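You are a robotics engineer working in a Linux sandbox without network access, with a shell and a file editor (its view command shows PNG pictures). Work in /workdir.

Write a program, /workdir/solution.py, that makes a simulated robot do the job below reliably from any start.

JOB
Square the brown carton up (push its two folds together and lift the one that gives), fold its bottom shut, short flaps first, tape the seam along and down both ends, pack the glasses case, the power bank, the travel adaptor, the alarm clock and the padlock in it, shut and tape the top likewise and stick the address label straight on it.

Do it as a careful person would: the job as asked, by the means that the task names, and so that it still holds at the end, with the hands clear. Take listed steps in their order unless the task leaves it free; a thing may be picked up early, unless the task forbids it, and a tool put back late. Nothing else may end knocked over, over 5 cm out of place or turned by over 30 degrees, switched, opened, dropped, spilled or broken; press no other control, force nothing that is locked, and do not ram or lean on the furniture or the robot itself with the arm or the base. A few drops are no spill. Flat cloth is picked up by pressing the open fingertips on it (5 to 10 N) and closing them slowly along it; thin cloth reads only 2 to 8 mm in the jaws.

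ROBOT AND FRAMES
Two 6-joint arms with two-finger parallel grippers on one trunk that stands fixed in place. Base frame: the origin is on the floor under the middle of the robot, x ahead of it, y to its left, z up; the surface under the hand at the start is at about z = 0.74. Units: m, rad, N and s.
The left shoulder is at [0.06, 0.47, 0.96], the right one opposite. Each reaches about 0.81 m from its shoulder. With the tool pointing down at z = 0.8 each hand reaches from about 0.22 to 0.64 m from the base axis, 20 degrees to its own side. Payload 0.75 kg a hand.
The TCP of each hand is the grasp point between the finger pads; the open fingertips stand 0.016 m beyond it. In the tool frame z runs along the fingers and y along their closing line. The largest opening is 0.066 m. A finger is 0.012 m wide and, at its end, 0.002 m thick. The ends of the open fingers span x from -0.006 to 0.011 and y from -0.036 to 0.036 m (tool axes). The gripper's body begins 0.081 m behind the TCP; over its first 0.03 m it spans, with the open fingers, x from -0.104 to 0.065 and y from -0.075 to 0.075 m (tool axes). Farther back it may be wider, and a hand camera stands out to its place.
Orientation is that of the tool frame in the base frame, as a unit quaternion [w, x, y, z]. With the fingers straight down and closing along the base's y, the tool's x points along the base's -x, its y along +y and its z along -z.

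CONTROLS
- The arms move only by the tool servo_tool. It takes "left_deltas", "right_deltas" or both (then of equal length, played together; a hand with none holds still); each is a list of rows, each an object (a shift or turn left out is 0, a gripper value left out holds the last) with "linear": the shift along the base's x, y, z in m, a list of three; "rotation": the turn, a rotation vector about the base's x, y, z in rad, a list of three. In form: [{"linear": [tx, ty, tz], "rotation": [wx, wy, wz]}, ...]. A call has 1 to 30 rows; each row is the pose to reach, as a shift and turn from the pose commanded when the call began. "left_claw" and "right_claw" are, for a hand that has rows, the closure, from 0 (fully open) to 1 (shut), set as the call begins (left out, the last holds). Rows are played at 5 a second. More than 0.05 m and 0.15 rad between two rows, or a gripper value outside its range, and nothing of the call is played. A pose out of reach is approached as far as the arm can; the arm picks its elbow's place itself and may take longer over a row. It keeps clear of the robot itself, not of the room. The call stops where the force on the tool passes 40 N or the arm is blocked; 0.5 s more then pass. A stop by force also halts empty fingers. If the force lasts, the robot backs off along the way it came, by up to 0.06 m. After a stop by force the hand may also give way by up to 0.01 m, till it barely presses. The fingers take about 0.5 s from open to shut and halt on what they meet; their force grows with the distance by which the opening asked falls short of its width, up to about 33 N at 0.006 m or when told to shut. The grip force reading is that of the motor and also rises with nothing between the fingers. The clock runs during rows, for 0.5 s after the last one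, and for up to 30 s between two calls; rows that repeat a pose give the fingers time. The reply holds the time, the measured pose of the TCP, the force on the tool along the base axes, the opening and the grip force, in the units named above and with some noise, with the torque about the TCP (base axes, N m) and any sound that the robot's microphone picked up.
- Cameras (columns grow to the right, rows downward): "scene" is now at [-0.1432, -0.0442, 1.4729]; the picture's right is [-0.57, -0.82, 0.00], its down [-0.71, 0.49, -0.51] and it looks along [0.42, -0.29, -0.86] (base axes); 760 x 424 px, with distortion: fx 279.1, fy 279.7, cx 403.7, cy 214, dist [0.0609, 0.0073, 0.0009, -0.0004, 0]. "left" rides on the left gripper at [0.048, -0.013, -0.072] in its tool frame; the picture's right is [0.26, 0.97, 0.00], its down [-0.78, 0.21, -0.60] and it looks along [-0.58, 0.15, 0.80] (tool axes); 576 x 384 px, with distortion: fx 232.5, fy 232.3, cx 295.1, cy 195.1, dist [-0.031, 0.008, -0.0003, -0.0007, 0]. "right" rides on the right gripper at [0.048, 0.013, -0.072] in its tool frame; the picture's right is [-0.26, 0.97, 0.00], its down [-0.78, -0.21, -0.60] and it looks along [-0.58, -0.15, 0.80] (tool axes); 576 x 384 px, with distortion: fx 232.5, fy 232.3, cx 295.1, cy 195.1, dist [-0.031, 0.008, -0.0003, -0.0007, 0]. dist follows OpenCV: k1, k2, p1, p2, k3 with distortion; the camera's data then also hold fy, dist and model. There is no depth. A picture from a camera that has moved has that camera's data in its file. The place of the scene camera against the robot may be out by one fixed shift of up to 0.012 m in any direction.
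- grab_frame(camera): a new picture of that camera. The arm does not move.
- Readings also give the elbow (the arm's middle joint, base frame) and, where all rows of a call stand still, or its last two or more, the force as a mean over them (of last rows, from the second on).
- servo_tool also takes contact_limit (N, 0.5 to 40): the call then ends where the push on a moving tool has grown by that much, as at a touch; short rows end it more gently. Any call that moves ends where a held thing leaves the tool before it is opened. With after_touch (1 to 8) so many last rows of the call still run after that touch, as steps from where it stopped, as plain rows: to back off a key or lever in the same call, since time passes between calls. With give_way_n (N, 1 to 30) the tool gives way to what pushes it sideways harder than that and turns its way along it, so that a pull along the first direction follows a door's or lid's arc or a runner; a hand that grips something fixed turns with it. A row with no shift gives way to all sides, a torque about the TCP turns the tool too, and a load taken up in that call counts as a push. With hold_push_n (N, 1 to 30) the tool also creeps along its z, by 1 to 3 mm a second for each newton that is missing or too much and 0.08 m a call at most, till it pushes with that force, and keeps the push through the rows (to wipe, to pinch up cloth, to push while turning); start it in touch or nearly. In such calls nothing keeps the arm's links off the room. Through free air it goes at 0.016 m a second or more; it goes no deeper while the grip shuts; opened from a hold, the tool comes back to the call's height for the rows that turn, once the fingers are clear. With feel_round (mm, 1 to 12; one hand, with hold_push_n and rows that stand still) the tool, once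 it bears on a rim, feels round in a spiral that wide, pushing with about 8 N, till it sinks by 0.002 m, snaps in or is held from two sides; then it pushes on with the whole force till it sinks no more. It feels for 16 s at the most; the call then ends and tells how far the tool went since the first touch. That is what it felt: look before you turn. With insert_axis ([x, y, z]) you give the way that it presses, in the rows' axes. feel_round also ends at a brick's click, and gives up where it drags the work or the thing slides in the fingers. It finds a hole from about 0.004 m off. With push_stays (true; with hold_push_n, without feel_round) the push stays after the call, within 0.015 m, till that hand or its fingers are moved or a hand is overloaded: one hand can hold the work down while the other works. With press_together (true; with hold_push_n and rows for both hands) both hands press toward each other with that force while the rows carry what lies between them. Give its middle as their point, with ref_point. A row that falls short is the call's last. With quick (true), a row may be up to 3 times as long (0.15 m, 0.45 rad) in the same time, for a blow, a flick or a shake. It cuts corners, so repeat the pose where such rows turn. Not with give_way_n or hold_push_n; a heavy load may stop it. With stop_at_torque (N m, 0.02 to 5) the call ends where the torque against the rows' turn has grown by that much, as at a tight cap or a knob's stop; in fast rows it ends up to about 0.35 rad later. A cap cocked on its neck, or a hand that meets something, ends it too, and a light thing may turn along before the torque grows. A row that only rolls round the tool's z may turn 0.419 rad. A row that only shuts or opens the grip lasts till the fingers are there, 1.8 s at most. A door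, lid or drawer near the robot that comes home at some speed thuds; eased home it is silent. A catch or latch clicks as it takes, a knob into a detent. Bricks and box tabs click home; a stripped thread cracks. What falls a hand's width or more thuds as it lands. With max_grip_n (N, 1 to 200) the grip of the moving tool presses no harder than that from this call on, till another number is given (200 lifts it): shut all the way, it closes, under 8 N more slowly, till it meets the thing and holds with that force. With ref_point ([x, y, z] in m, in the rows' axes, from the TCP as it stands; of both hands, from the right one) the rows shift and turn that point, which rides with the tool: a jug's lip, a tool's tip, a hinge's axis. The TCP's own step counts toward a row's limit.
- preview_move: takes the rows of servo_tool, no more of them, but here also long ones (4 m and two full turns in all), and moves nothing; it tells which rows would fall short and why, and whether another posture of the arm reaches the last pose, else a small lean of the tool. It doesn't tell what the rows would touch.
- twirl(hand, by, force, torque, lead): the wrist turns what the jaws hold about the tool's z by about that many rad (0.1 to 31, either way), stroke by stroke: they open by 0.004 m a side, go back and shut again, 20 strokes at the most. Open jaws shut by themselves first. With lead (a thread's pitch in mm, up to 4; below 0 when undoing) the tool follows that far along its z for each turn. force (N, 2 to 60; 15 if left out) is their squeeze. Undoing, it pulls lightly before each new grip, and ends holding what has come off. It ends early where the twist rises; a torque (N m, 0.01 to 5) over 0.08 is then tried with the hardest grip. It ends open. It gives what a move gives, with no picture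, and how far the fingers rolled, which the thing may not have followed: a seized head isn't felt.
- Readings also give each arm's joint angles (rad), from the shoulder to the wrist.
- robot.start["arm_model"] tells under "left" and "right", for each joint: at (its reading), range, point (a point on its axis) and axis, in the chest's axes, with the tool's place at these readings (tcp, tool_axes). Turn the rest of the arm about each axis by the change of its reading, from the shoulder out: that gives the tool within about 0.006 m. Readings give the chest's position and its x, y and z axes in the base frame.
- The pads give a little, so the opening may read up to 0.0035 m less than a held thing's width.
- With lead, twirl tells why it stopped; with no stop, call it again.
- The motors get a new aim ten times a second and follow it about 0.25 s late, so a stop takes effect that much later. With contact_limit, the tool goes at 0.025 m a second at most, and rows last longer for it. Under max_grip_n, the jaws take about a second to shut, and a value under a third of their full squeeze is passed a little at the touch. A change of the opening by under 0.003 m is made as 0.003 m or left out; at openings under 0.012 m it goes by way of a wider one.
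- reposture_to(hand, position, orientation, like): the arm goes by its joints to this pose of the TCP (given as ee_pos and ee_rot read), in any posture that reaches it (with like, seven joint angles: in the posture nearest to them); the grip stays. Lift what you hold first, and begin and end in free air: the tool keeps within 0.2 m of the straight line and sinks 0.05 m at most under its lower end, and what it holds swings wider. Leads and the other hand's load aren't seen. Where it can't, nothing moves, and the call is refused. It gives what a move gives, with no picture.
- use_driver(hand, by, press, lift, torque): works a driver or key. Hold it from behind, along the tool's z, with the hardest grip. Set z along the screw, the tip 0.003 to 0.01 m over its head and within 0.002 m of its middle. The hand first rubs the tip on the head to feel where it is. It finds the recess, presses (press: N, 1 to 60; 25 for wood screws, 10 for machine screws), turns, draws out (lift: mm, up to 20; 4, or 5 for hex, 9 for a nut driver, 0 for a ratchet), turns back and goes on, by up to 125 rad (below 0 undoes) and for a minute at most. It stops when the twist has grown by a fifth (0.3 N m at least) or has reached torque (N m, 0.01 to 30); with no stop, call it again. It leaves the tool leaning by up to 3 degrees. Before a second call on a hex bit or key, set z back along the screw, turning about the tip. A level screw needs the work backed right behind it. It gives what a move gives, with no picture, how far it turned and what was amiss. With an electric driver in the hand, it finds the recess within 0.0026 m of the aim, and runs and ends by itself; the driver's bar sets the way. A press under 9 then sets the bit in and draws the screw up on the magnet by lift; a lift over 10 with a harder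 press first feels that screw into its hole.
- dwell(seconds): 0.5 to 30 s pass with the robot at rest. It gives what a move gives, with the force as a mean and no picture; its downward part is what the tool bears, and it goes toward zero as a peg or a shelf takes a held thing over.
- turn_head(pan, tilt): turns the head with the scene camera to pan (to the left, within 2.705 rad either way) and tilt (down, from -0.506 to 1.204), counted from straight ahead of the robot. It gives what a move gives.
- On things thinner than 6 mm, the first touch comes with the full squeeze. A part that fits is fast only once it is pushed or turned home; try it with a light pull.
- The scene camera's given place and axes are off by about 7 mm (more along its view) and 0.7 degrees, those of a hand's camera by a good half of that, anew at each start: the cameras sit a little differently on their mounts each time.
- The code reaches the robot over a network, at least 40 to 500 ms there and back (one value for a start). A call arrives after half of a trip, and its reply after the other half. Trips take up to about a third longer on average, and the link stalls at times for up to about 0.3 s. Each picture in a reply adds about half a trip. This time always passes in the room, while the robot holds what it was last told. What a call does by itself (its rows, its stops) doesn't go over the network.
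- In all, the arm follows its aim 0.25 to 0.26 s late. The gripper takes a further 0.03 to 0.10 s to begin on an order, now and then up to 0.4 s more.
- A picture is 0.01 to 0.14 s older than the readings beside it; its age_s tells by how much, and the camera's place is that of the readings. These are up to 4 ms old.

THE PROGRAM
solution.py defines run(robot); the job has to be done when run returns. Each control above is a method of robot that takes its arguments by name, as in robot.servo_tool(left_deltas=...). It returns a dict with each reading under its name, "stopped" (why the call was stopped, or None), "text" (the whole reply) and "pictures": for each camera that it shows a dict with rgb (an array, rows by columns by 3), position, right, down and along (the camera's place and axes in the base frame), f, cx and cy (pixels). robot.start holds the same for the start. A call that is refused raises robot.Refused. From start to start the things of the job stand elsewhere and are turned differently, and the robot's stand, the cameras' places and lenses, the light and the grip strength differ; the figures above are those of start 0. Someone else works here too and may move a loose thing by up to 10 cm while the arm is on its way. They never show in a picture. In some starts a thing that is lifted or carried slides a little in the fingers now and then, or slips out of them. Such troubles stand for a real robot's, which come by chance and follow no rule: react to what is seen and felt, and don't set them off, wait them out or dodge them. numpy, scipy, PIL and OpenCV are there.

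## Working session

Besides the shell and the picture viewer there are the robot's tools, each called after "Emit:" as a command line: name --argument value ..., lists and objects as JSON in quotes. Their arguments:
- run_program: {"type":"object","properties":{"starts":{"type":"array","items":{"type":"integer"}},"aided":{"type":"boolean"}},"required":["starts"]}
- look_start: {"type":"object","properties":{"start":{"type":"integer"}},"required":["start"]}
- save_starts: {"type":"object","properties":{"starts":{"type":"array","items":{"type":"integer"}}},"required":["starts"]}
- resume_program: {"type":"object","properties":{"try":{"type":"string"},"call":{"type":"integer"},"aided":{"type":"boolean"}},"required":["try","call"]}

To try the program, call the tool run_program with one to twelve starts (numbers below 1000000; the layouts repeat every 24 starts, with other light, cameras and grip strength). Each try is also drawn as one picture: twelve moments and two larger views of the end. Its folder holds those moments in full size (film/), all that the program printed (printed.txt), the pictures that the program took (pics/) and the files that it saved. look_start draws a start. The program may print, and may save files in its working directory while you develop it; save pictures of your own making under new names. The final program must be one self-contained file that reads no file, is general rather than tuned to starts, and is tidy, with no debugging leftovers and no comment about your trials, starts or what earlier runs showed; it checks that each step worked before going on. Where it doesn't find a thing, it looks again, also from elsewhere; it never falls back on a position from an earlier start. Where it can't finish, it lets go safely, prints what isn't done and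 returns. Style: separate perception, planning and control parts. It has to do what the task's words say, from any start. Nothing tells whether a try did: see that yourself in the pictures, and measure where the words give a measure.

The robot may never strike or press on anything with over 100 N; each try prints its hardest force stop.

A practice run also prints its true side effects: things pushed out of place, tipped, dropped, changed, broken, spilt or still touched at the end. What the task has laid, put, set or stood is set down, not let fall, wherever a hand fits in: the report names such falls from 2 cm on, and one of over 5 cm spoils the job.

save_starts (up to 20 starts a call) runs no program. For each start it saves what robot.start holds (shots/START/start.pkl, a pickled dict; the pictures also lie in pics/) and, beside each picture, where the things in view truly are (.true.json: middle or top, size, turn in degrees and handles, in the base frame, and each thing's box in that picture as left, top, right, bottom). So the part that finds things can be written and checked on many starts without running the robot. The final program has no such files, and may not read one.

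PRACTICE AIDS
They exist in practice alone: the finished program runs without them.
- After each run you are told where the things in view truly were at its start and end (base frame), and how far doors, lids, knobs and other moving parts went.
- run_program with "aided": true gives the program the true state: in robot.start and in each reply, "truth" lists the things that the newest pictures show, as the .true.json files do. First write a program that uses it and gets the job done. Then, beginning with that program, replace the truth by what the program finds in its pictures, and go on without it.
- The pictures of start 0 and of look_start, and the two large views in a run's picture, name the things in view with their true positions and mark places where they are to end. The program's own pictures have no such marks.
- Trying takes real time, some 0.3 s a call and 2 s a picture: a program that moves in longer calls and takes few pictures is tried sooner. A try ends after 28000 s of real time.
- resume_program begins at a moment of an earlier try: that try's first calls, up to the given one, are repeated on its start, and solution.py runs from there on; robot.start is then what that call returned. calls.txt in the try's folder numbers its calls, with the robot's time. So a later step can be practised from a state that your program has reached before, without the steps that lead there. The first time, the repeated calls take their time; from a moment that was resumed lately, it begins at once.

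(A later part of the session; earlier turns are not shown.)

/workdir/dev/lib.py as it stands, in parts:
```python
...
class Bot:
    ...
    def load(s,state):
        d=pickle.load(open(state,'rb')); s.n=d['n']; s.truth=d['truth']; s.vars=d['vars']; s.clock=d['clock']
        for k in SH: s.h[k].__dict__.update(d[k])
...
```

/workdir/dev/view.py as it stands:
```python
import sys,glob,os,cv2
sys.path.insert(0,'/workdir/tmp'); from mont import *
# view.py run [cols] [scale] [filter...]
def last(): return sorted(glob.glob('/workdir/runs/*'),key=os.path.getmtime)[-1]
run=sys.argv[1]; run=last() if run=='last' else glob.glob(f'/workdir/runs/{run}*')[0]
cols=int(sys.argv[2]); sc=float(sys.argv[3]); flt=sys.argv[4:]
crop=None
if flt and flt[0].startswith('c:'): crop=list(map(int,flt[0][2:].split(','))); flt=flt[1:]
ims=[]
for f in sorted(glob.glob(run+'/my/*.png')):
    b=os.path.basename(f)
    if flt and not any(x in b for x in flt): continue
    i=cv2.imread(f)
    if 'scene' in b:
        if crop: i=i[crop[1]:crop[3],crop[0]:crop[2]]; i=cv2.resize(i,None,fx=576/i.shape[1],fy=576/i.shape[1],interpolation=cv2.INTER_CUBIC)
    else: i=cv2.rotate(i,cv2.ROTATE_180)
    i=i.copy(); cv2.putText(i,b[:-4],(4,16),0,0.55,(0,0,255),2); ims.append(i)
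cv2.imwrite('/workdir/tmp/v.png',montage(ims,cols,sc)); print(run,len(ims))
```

Emit:
resume_program --try "082_start14" --call 268 --aided true

```text
start 14: the program ran to its end; ended at 491 s after 50 calls; force stops 3, the hardest at 40 N; side effects: none; picture: runs/083_start14/film.png
truly, at the start (base frame, m): brown carton middle [0.497, -0.145, 0.742], turned -90.0 degrees; glasses case middle [0.437, 0.213, 0.757], turned -2.0 degrees; brown carton inside top [0.455, -0.145, 0.841], turned -90.0 degrees; power bank middle [0.427, 0.128, 0.751], turned 3.0 degrees; travel adaptor middle [0.559, 0.03, 0.759], turned -88.0 degrees; alarm clock middle [0.487, 0.043, 0.752], turned -95.0 degrees; padlock middle [0.41, 0.307, 0.749], turned -45.0 degrees; address label middle [0.63, 0.168, 0.815], turned -90.0 degrees; brown carton left bottom flap middle [0.403, -0.117, 0.749], turned to 0.0 degrees (shut 90.0, open 0.0); brown carton front bottom flap middle [0.399, -0.145, 0.742], turned to 0.0 degrees (shut 90.0, open 0.0); label feeder middle [0.648, 0.168, 0.777], turned -90.0 degrees; brown carton left wall middle [0.497, -0.117, 0.749], turned to 2.0 degrees (shut 90.0, open 0.0); brown carton back bottom flap middle [0.399, -0.34, 0.752], turned to 0.0 degrees (shut 90.0, open 0.0); brown carton right bottom flap middle [0.403, -0.368, 0.745], turned to -0.0 degrees (shut 90.0, open 0.0)
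truly, at the end (base frame, m): brown carton middle [0.514, -0.183, 0.79], turned -76.0 degrees; glasses case middle [0.437, 0.213, 0.757], turned -2.0 degrees; power bank middle [0.432, 0.134, 0.751], turned 4.0 degrees; travel adaptor middle [0.545, 0.079, 0.759], turned -137.0 degrees; alarm clock middle [0.5, 0.343, 0.752], turned -95.0 degrees; padlock middle [0.41, 0.307, 0.749], turned -45.0 degrees; address label middle [0.63, 0.168, 0.815], turned -90.0 degrees; brown carton right wall middle [0.449, -0.331, 0.79], turned to 89.9 degrees (shut 90.0, open 0.0); brown carton left wall middle [0.386, -0.085, 0.79], turned to 89.9 degrees (shut 90.0, open 0.0); brown carton right top flap middle [0.449, -0.331, 0.884], turned to 0.2 degrees (shut 90.0, open 0.0); brown carton left top flap middle [0.386, -0.085, 0.884], turned to 0.0 degrees (shut 90.0, open 0.0); red tape gun middle [0.524, -0.472, 0.769], turned 8.0 degrees; brown carton right bottom flap middle [0.437, -0.283, 0.745], turned to 89.8 degrees (shut 90.0, open 0.0); brown carton left bottom flap middle [0.398, -0.133, 0.745], turned to 89.8 degrees (shut 90.0, open 0.0); brown carton front bottom flap middle [0.466, -0.196, 0.742], turned to 90.0 degrees (shut 90.0, open 0.0); brown carton front top flap middle [0.513, -0.184, 0.887], turned to 0.2 degrees (shut 90.0, open 0.0)
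truly, parts that move: brown carton left bottom flap turns from 90 (shut) to 0 (open) degrees: 0 at the start, 0 to 89.9 on the way, 89.8 at the end; brown carton front bottom flap turns from 90 (shut) to 0 (open) degrees: 0 at the start, 0 to 90.2 on the way, 90 at the end; brown carton left wall turns from 90 (shut) to 0 (open) degrees: 2 at the start, 2 to 90 on the way, 89.9 at the end; brown carton back bottom flap turns from 90 (shut) to 0 (open) degrees: 0 at the start, 0 to 90.2 on the way, 90 at the end; brown carton right bottom flap turns from 90 (shut) to 0 (open) degrees: -0 at the start, -0 to 89.9 on the way, 89.8 at the end; brown carton back wall turns from 90 (shut) to 0 (open) degrees: 90 at the start, 90 to 90.1 on the way, 90.1 at the end; brown carton left top flap turns from 90 (shut) to 0 (open) degrees: -0 at the start, -0 to -0 on the way, 0 at the end; brown carton back top flap turns from 90 (shut) to 0 (open) degrees: 1.1 at the start, 0.5 to 1.1 on the way, 0.5 at the end
```

```bash
cd /workdir; dev/log 60 | sed 's/T .*|/T/' | grep -v 'roller' | tail -42; python3 dev/view.py last 3 0.66 c:200,60,600,330 scene
```

```text
 T carton [0.371, -0.301, 0.886] yaw -64.0 tilt 90; gun [0.517, -0.576, 0.769] yaw 7.0 tilt 0
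[292 t=455.6] jump l p=[0.391 -0.031 0.881] err=[-1.8 -1.9 2.9] rerr=[-0.4 -0.6 -0.4] f=[0.9 -1.9 3.6] op=0.0133 g=0.1
[293 t=458.4] jump r p=[0.504 -0.436 0.907] err=[6.9 -16.2 28.3] rerr=[-1. 0.7 -1.6] f=[-17.6 0.8 34.2] op=0.0459 g=0.1
[294 t=459.9] l p=[0.398 -0.046 0.882] err=[0.4 0.2 3.5] rerr=[-0.5 0.2 0.] f=[-6.2 8.8 5.2] op=0.066 g=0.1
[294 t=459.9] r p=[0.504 -0.434 0.906] err=[7.4 -19.7 27.4] rerr=[-1.2 -0.1 -1.9] f=[2.9 -7.9 22.9] op=0.066 g=0.1
[296 t=464.0] r p=[0.488 -0.357 0.907] err=[12.7 -19.6 28.6] rerr=[-0.2 -2.8 -2.5] f=[4.4 -6.4 23.7] op=0.066 g=0.0
[297 t=465.4] l p=[0.401 -0.058 0.881] err=[0.1 0.6 2.8] rerr=[-0.3 -0.1 0.1] f=[-6. 8.7 5.4] op=0.066 g=0.0
[298 t=466.4] l p=[0.399 -0.06 0.882] err=[-1.5 -1.7 3.5] rerr=[-0.5 -0. -0.2] f=[-6.5 7.9 5.8] op=0.066 g=0.1
[298 t=466.4] r p=[0.488 -0.356 0.907] err=[12.7 -19. 28.6] rerr=[-0.2 -2.9 -2.6] f=[10. -10.7 22.9] op=0.066 g=0.1
[299 t=468.0] l p=[0.396 -0.063 0.882] err=[-4.5 -5.2 3.9] rerr=[-0.6 -0.2 -0.4] f=[-7.8 10.2 5.5] op=0.066 g=0.3
[299 t=468.0] r p=[0.485 -0.345 0.907] err=[9.2 -7.3 28.5] rerr=[-0.1 -2.8 -1.] f=[6.2 -11.2 24.1] op=0.066 g=0.3
 T carton [0.365, -0.233, 0.886] yaw -70.0 tilt 90
[301 t=469.7] l p=[0.401 -0.059 0.89] err=[0.5 -1.2 -1.1] rerr=[-0.5 0.2 0.] f=[7.9 -4.9 -12.9] op=0.066 g=0.1
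[301 t=469.7] r p=[0.48 -0.34 0.908] err=[4.9 -3.1 16.3] rerr=[0.3 -2.7 -0.4] f=[9.9 -9.4 12.1] op=0.066 g=0.4
[302 t=471.5] l p=[0.404 -0.057 0.919] err=[2. 0.7 -2.5] rerr=[-0.3 0.3 0.2] f=[6.9 -2.6 -9.3] op=0.066 g=0.3
[302 t=471.5] r p=[0.476 -0.338 0.921] err=[-0.7 -0.8 -0.2] rerr=[0.1 0.1 0.1] f=[12.1 -8.2 -9.] op=0.0657 g=0.1
 T carton [0.365, -0.22, 0.899] yaw -73.0 tilt 79
[304 t=473.8] l p=[0.405 -0.056 0.931] err=[2.1 1.3 -1.3] rerr=[-0.1 0.5 0.] f=[4.7 -2.3 -9.5] op=0.066 g=0.1
[304 t=473.8] r p=[0.477 -0.337 0.931] err=[-1.5 -0.2 -1.4] rerr=[0.2 0.4 0.4] f=[4.8 -7.5 -7.9] op=0.0657 g=0.2
[305 t=475.6] l p=[0.406 -0.055 0.93] err=[1.6 2.1 1.7] rerr=[-0.5 0.4 0.2] f=[-7. 11.5 4.7] op=0.066 g=0.4
[305 t=475.6] r p=[0.477 -0.336 0.929] err=[-1.3 0.6 0.5] rerr=[-0. 0.2 0.6] f=[-6. -6.5 2.] op=0.066 g=0.3
 T carton [0.409, -0.207, 0.858] yaw -69.0 tilt 30
[307 t=478.1] l p=[0.408 -0.054 0.905] err=[4.2 2.8 4.4] rerr=[-0.4 0.3 0.5] f=[-7.4 14.9 5.3] op=0.066 g=0.5
[307 t=478.1] r p=[0.478 -0.336 0.901] err=[-0.6 0.3 0.2] rerr=[-0.3 0.3 0.4] f=[-6.2 -6.5 2.9] op=0.066 g=0.7
[308 t=480.1] l p=[0.404 -0.059 0.891] err=[-0.9 -1.5 2.9] rerr=[-0.4 -0. -0.1] f=[-9.8 14.1 3.9] op=0.066 g=0.3
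[308 t=480.1] r p=[0.479 -0.339 0.888] err=[0.4 -2.9 -0.3] rerr=[-0.1 -0. -0.4] f=[-7.3 -5.6 3.4] op=0.066 g=0.2
 T carton [0.485, -0.19, 0.825] yaw -71.0 tilt 31
[310 t=482.5] l p=[0.4 -0.06 0.871] err=[-3.1 -1.9 -0.2] rerr=[-0.2 -0.1 -0.4] f=[-4.4 9.6 -5.6] op=0.066 g=0.7
[310 t=482.5] r p=[0.479 -0.339 0.871] err=[1.1 -3.3 -0.3] rerr=[0.1 0.8 -0.7] f=[14.2 -9.1 -8.1] op=0.066 g=0.1
[311 t=484.3] l p=[0.399 -0.063 0.843] err=[-2.2 -2.9 5.3] rerr=[-0.4 -0.7 -0.5] f=[-1.9 9.2 3.1] op=0.066 g=0.3
[311 t=484.3] r p=[0.477 -0.341 0.838] err=[1.6 -5.8 0.5] rerr=[0. 0.2 -0.8] f=[14.9 -10.6 -9.1] op=0.066 g=0.7
 T carton [0.514, -0.185, 0.832] yaw -76.0 tilt 81
[313 t=486.2] l p=[0.398 -0.062 0.816] err=[-2.6 -2.2 2.8] rerr=[-0.2 -0.4 -0.7] f=[-9.8 17.4 6.5] op=0.066 g=0.4
[313 t=486.2] r p=[0.476 -0.341 0.815] err=[0.8 -5.5 1.8] rerr=[0.1 0.5 -0.8] f=[-4.7 -8.3 4.3] op=0.066 g=0.3
[314 t=487.4] l p=[0.399 -0.064 0.811] err=[-1.6 -3.8 9.8] rerr=[-1.1 -1.3 -0.9] f=[-9.4 18.6 11.2] op=0.066 g=0.1
[314 t=487.4] r p=[0.477 -0.343 0.803] err=[1.5 -7.3 1.8] rerr=[0.1 -0.2 -0.8] f=[-4.7 -8.7 4.1] op=0.066 g=0.4
 T carton [0.514, -0.187, 0.799] yaw -76.0 tilt 82
[316 t=489.5] l p=[0.4 -0.062 0.803] err=[-1.2 -2.6 2.3] rerr=[-0.5 -0.4 -0.5] f=[-1.5 3.9 3.] op=0.066 g=0.7
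[316 t=489.5] r p=[0.477 -0.34 0.801] err=[1.5 -4.8 0.4] rerr=[0. -0.2 -0.5] f=[-8. -0.1 4.2] op=0.066 g=0.3
[317 t=490.7] l p=[0.391 -0.022 0.821] err=[0.1 -1.4 -0.4] rerr=[0. -0.2 -0.2] f=[6.7 -6.6 -8.6] op=0.066 g=0.0
[317 t=490.7] r p=[0.486 -0.375 0.823] err=[0.7 -1. 1.7] rerr=[0.1 -0.2 -0.2] f=[0.1 -0.9 -7.4] op=0.066 g=0.1
 T carton [0.514, -0.183, 0.79] yaw -76.0 tilt 90
/workdir/runs/083_start14 11
```

View /workdir/tmp/v.png

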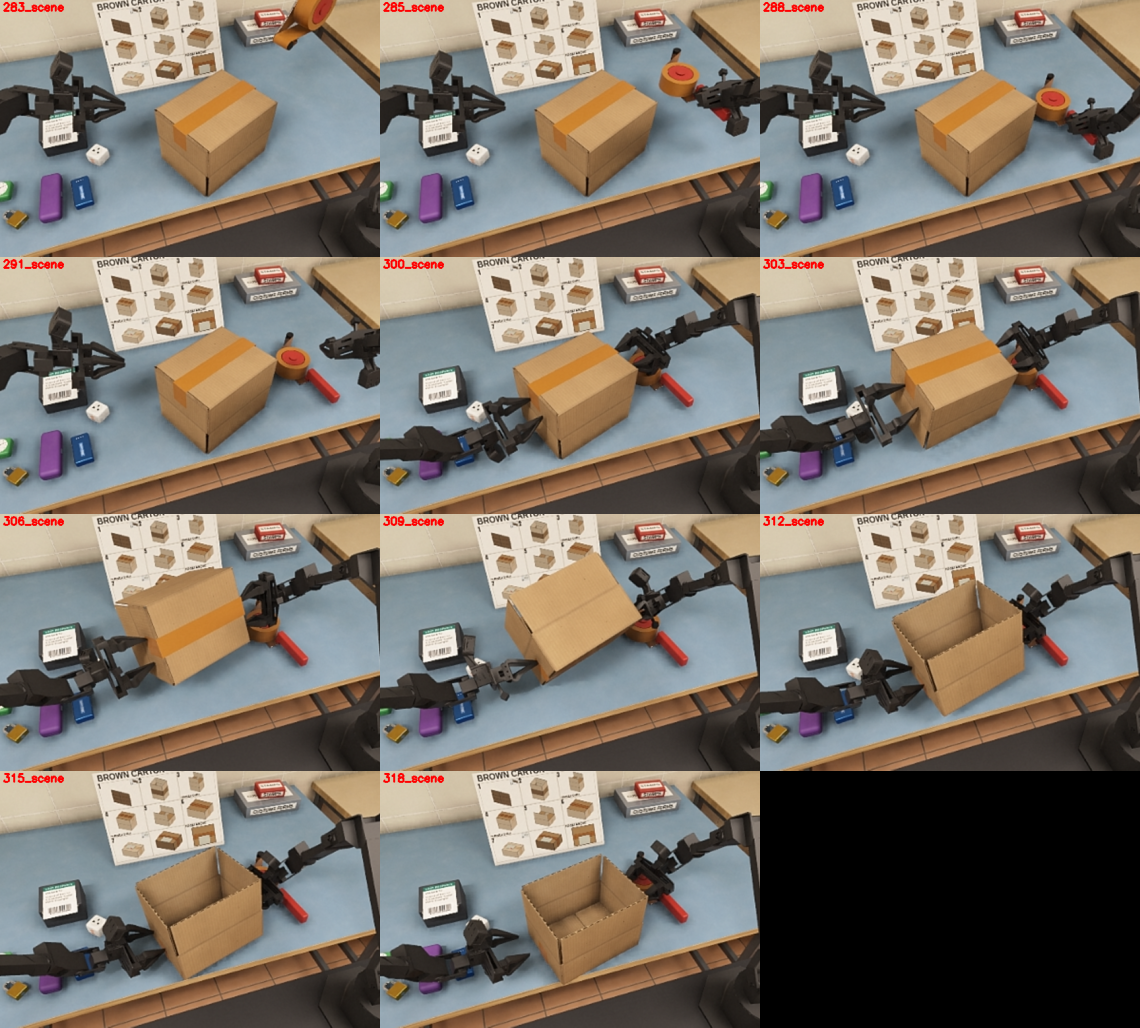

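```bash
cd /workdir
grep -n STOP runs/083_start14/log.txt | cut -c1-250; cat dev/layouts.py; python3 - <<'E'
import json
print(json.dumps(json.load(open('/workdir/shots/3/pics/000_scene.true.json')))[:2500])
E
```

```text
1:[269 t=407.8] rows l p=[ 0.488 -0.088  0.949] err=[3.5 3.5 3.8] rerr=[-0.8  1.4  0.8] f=[ 0.7 -0.6  0.4] op=0.0133 g=0.2 STOP stopped in row 3 (right hand): the force on the tool passed its limit at 40 N (the readings are from after the stop); the 
2:[269 t=407.8] rows r p=[0.352 0.019 0.961] err=[ -3.6  10.2 -42.1] rerr=[-8.3 -1.9 -0.9] f=[ -3.3 -20.8  -2.8] op=0.0226 g=21.3 STOP stopped in row 3 (right hand): the force on the tool passed its limit at 40 N (the readings are from after the stop
5:[270 t=409.1] rows l p=[ 0.488 -0.088  0.951] err=[ 0.5 -0.4  2. ] rerr=[-0.  -0.4 -0. ] f=[ 2.9 -1.4  0.4] op=0.0133 g=0.1 STOP stopped in row 3 (right hand): the force on the tool passed its limit at 40 N (the readings are from after the stop); t
6:[270 t=409.1] rows r p=[0.354 0.016 0.96 ] err=[ -5.5  17.4 -54. ] rerr=[-12.6  -3.   -0.4] f=[ -1.9 -15.7  -3.9] op=0.0226 g=21.2 STOP stopped in row 3 (right hand): the force on the tool passed its limit at 40 N (the readings are from after the s
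9:[271 t=410.4] rows l p=[ 0.488 -0.088  0.951] err=[ 0.1  0.2 -0.2] rerr=[0.3 0.1 0. ] f=[ 1.7 -1.7 -0.6] op=0.0133 g=0.0 STOP stopped in row 3 (right hand): the force on the tool passed its limit at 40 N (the readings are from after the stop); the 
10:[271 t=410.4] rows r p=[0.361 0.009 0.967] err=[ -4.1  21.8 -57.2] rerr=[-15.5  -3.8  -0.8] f=[ -3.7 -18.2  -3.6] op=0.0226 g=21.0 STOP stopped in row 3 (right hand): the force on the tool passed its limit at 40 N (the readings are from after the 
import sys; sys.path.insert(0,'/workdir/dev'); sys.path.insert(0,'/workdir/tmp')
from lib import *; from mont import montage
import glob
ims=[]
for n in range(24):
    st=pickle.load(open(f'/workdir/shots/{n}/start.pkl','rb')); pic=st['pictures']['scene']
    im=planeview(pic,A(0.85,0.5,0.74),A(0,-1,0),A(-1,0,0),(0,1.4),(0,0.7),0.0036,0)
    T={}
    for f in glob.glob(f'/workdir/shots/{n}/pics/*.true.json'):
        for t in json.load(open(f))['things']: T[t['name']]=t
    px=lambda p:(int((0.5-p[1])/0.0036),int((0.85-p[0])/0.0036))
    for k,t in T.items():
        if 'size' in t and 'centre' in t:
            c=A(*t['centre']); R=Rz(D(t['yaw'])); sx,sy=t['size'][0]/2,t['size'][1]/2; q=[(-sx,-sy),(sx,-sy),(sx,sy),(-sx,sy)]
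            if k=='brown carton': q=[(-.124,-.146),(.315,-.146),(.315,.146),(-.124,.146)]
            cv2.polylines(im,[np.array([px(c+R@A(a,b,0)) for a,b in q])],True,(0,0,255) if 'feeder' in k else (0,255,255),1)
    cv2.line(im,px((0.85,0)),px((0.15,0)),(0,255,0),1); cv2.line(im,px((0.45,0.5)),px((0.45,-0.9)),(0,255,0),1)
    cv2.putText(im,str(n),(3,16),0,0.6,(0,0,255),2); ims.append(im)
cv2.imwrite('/workdir/tmp/v.png',montage(ims,4))
{"time_s": 0.0, "things": [{"name": "glasses case", "centre": [0.442, -0.014, 0.757], "size": [0.14, 0.052, 0.034], "yaw": 3.0, "tilt": 0, "foot_top_z": [0.74, 0.774], "box": [368, 189, 390, 229]}, {"name": "brown carton inside", "top": [0.403, -0.376, 0.841], "size": [0.238, 0.183], "yaw": -90.0}, {"name": "power bank", "centre": [0.384, 0.084, 0.751], "size": [0.092, 0.048, 0.022], "yaw": -179.0, "tilt": 0, "foot_top_z": [0.74, 0.762], "box": [338, 213, 357, 243]}, {"name": "travel adaptor", "centre": [0.417, -0.104, 0.759], "size": [0.048, 0.048, 0.038], "yaw": 49.0, "tilt": 0, "foot_top_z": [0.74, 0.778], "box": [397, 201, 418, 222]}, {"name": "alarm clock", "centre": [0.505, -0.119, 0.752], "size": [0.056, 0.054, 0.025], "yaw": -79.0, "tilt": 0, "foot_top_z": [0.74, 0.765], "box": [398, 182, 419, 200]}, {"name": "padlock", "centre": [0.603, 0.049, 0.749], "size": [0.038, 0.064, 0.018], "yaw": -107.0, "tilt": 0, "foot_top_z": [0.74, 0.758], "box": [349, 168, 362, 183]}, {"name": "address label", "centre": [0.624, -0.125, 0.815], "size": [0.092, 0.13, 0.0], "yaw": -98.0, "tilt": 0, "foot_top_z": [0.815, 0.816], "box": [391, 138, 419, 165]}, {"name": "folded teal t-shirt", "centre": [0.519, 0.655, 0.771], "size": [0.215, 0.244, 0.021], "yaw": -89.0, "tilt": 0, "foot_top_z": [0.759, 0.783], "box": [90, 178, 194, 246]}, {"name": "folded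 teal t-shirt", "centre": [0.511, 0.646, 0.75], "size": [0.215, 0.244, 0.021], "yaw": -91.0, "tilt": 0, "foot_top_z": [0.738, 0.762], "box": [98, 187, 201, 251]}, {"name": "brown carton left bottom flap", "centre": [0.351, -0.349, 0.749], "handles": [[0.31, -0.38, 0.75]], "moves": "turns", "axis": [0.0, -1.0, 0.03], "pivot": [0.401, -0.349, 0.749], "now": 0.0, "shut_open": [90.0, 0.0], "box": [456, 205, 527, 240]}, {"name": "brown carton front bottom flap", "centre": [0.347, -0.376, 0.742], "handles": [[0.306, -0.336, 0.742]], "moves": "turns", "axis": [0.0, 1.0, 0.0], "pivot": [0.397, -0.376, 0.742], "now": 0.0, "shut_open": [90.0, 0.0], "box": [456, 208, 545, 242]}, {"name": "brown carton left wall", "centre": [0.445, -0.349, 0.749], "moves": "turns", "axis": [-1.0, 0.0, 0.0], "pivot": [0.445, -0.446, 0.751], "now": 2.0, "shut_open": [90.0, 0.0], "box": [448, 184, 516, 213]}, {"name": "brown carton back bottom flap", "centre": [0.347, -0.571, 0.752], "handles": [[0.306, -0.612, 0.752]], "moves": "turns", "axis": [0.0, -1.0, 0.0], "pivot": [0.397, -0.571, 0.752], "now": 0.0, "shut_open": [90.0, 0.0], "box": [518, 198, 612, 
```

```bash
cd /workdir; python3 dev/layouts.py; python3 - <<'E'
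import json,glob
for n in range(24):
    T={}
    for f in glob.glob(f'/workdir/shots/{n}/pics/*.true.json'):
        for t in json.load(open(f))['things']: T[t['name']]=t
    def s(k):
        t=T.get(k); return '      -       ' if not t else f"{t['centre'][0]*100:3.0f},{t['centre'][1]*100:4.0f},{t['yaw']:5.0f}"
    print(n,'|'.join(s(k) for k in('brown carton','red tape gun','address label','label feeder')),'|',' '.join(f"{k[0]}{T[k]['centre'][0]*100:.0f},{T[k]['centre'][1]*100:.0f}" if k in T else '-' for k in('glasses case','power bank','travel adaptor','alarm clock','padlock')))
E
```

```text
0  46, -35,  -74|      -       | 55,   1, -107| 56,   1, -107 | g35,3 p39,-8 t29,-17 a41,-17 p58,-14
1  37, -37,  -69|      -       | 54,  -5,  -84|      -        | g41,9 p28,-10 t31,-19 a44,-7 p61,-26
2       -       |      -       | 60,   5, -122|      -        | g47,9 p36,2 t36,-11 a50,-14 p64,-13
3       -       |      -       | 62, -12,  -98|      -        | g44,-1 p38,8 t42,-10 a50,-12 p60,5
4       -       |      -       | 57,   2,  -87| 59,   2,  -87 | g39,14 p34,-13 t59,14 a60,-12 p47,-10
5       -       |      -       | 56,  -2,  -75|      -        | g39,14 p43,-6 t26,-17 a34,-15 p57,-17
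6       -       |      -       | 63,   5,  -68|      -        | g42,25 p37,8 t32,-5 a47,4 p55,21
7       -       |      -       | 64,  10,  -65|      -        | g44,22 p38,7 t41,-9 a52,2 p63,-10
8  41, -21,  -87|      -       | 51,  20,  -89| 53,  20,  -89 | g40,16 p50,9 t34,2 a46,-2 p55,-1
9       -       |      -       | 65,  11, -121| 67,  10, -121 | g42,10 p43,2 t36,-7 a46,23 p54,2
10       -       |      -       | 63,   7,  -90|      -        | g42,18 p39,-5 t52,4 a49,-6 p43,7
11       -       |      -       | 63,  21,  -97|      -        | g59,32 p50,21 t45,11 a45,34 p58,4
12       -       |      -       | 62,  -7,  -81| 64,  -7,  -81 | g40,0 p50,-13 t41,-12 a63,9 p41,13
13  45, -29,  -69|      -       | 56,   1,  -88| 58,   1,  -88 | g42,5 p45,20 t29,-6 a40,-9 p60,-11
14  50, -14,  -90|      -       | 63,  17,  -90| 65,  17,  -90 | g44,21 p43,13 t56,3 a49,4 p41,31
15  45, -30,  -90|      -       | 58,   2,  -90| 60,   2,  -90 | g39,6 p44,-2 t40,16 a44,-11 p61,-15
16  51, -24,  -83|      -       | 65,   9,  -86|      -        | g43,17 p38,2 t36,-8 a49,-3 p55,8
17       -       |      -       | 63,   7,  -90|      -        | g39,16 p43,3 t52,8 a51,-6 p54,19
18  53, -27,  -86|      -       | 53,   6,  -91| 55,   6,  -91 | g39,21 p37,2 t40,-6 a51,-8 p60,-8
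19  50, -28,  -83|      -       | 56,   3,  -77| 58,   3,  -77 | g42,18 p33,-0 t35,-11 a46,-9 p62,-10
20       -       |      -       | 66,  11, -120| 67,  10, -120 | g44,10 p42,21 t36,-6 a50,-5 p60,-5
21  45, -30,  -90|      -       | 58,   2,  -90| 60,   2,  -90 | g33,-8 p32,-0 t46,-1 a46,-13 p58,-12
22  41, -28,  -94|      -       | 59,   0,  -98|      -        | g38,8 p42,-3 t31,-6 a58,-13 p50,8
23       -       |      -       | 62,  -5,  -81|      -        | g41,13 p37,2 t52,-12 a40,-12 p31,-8
```

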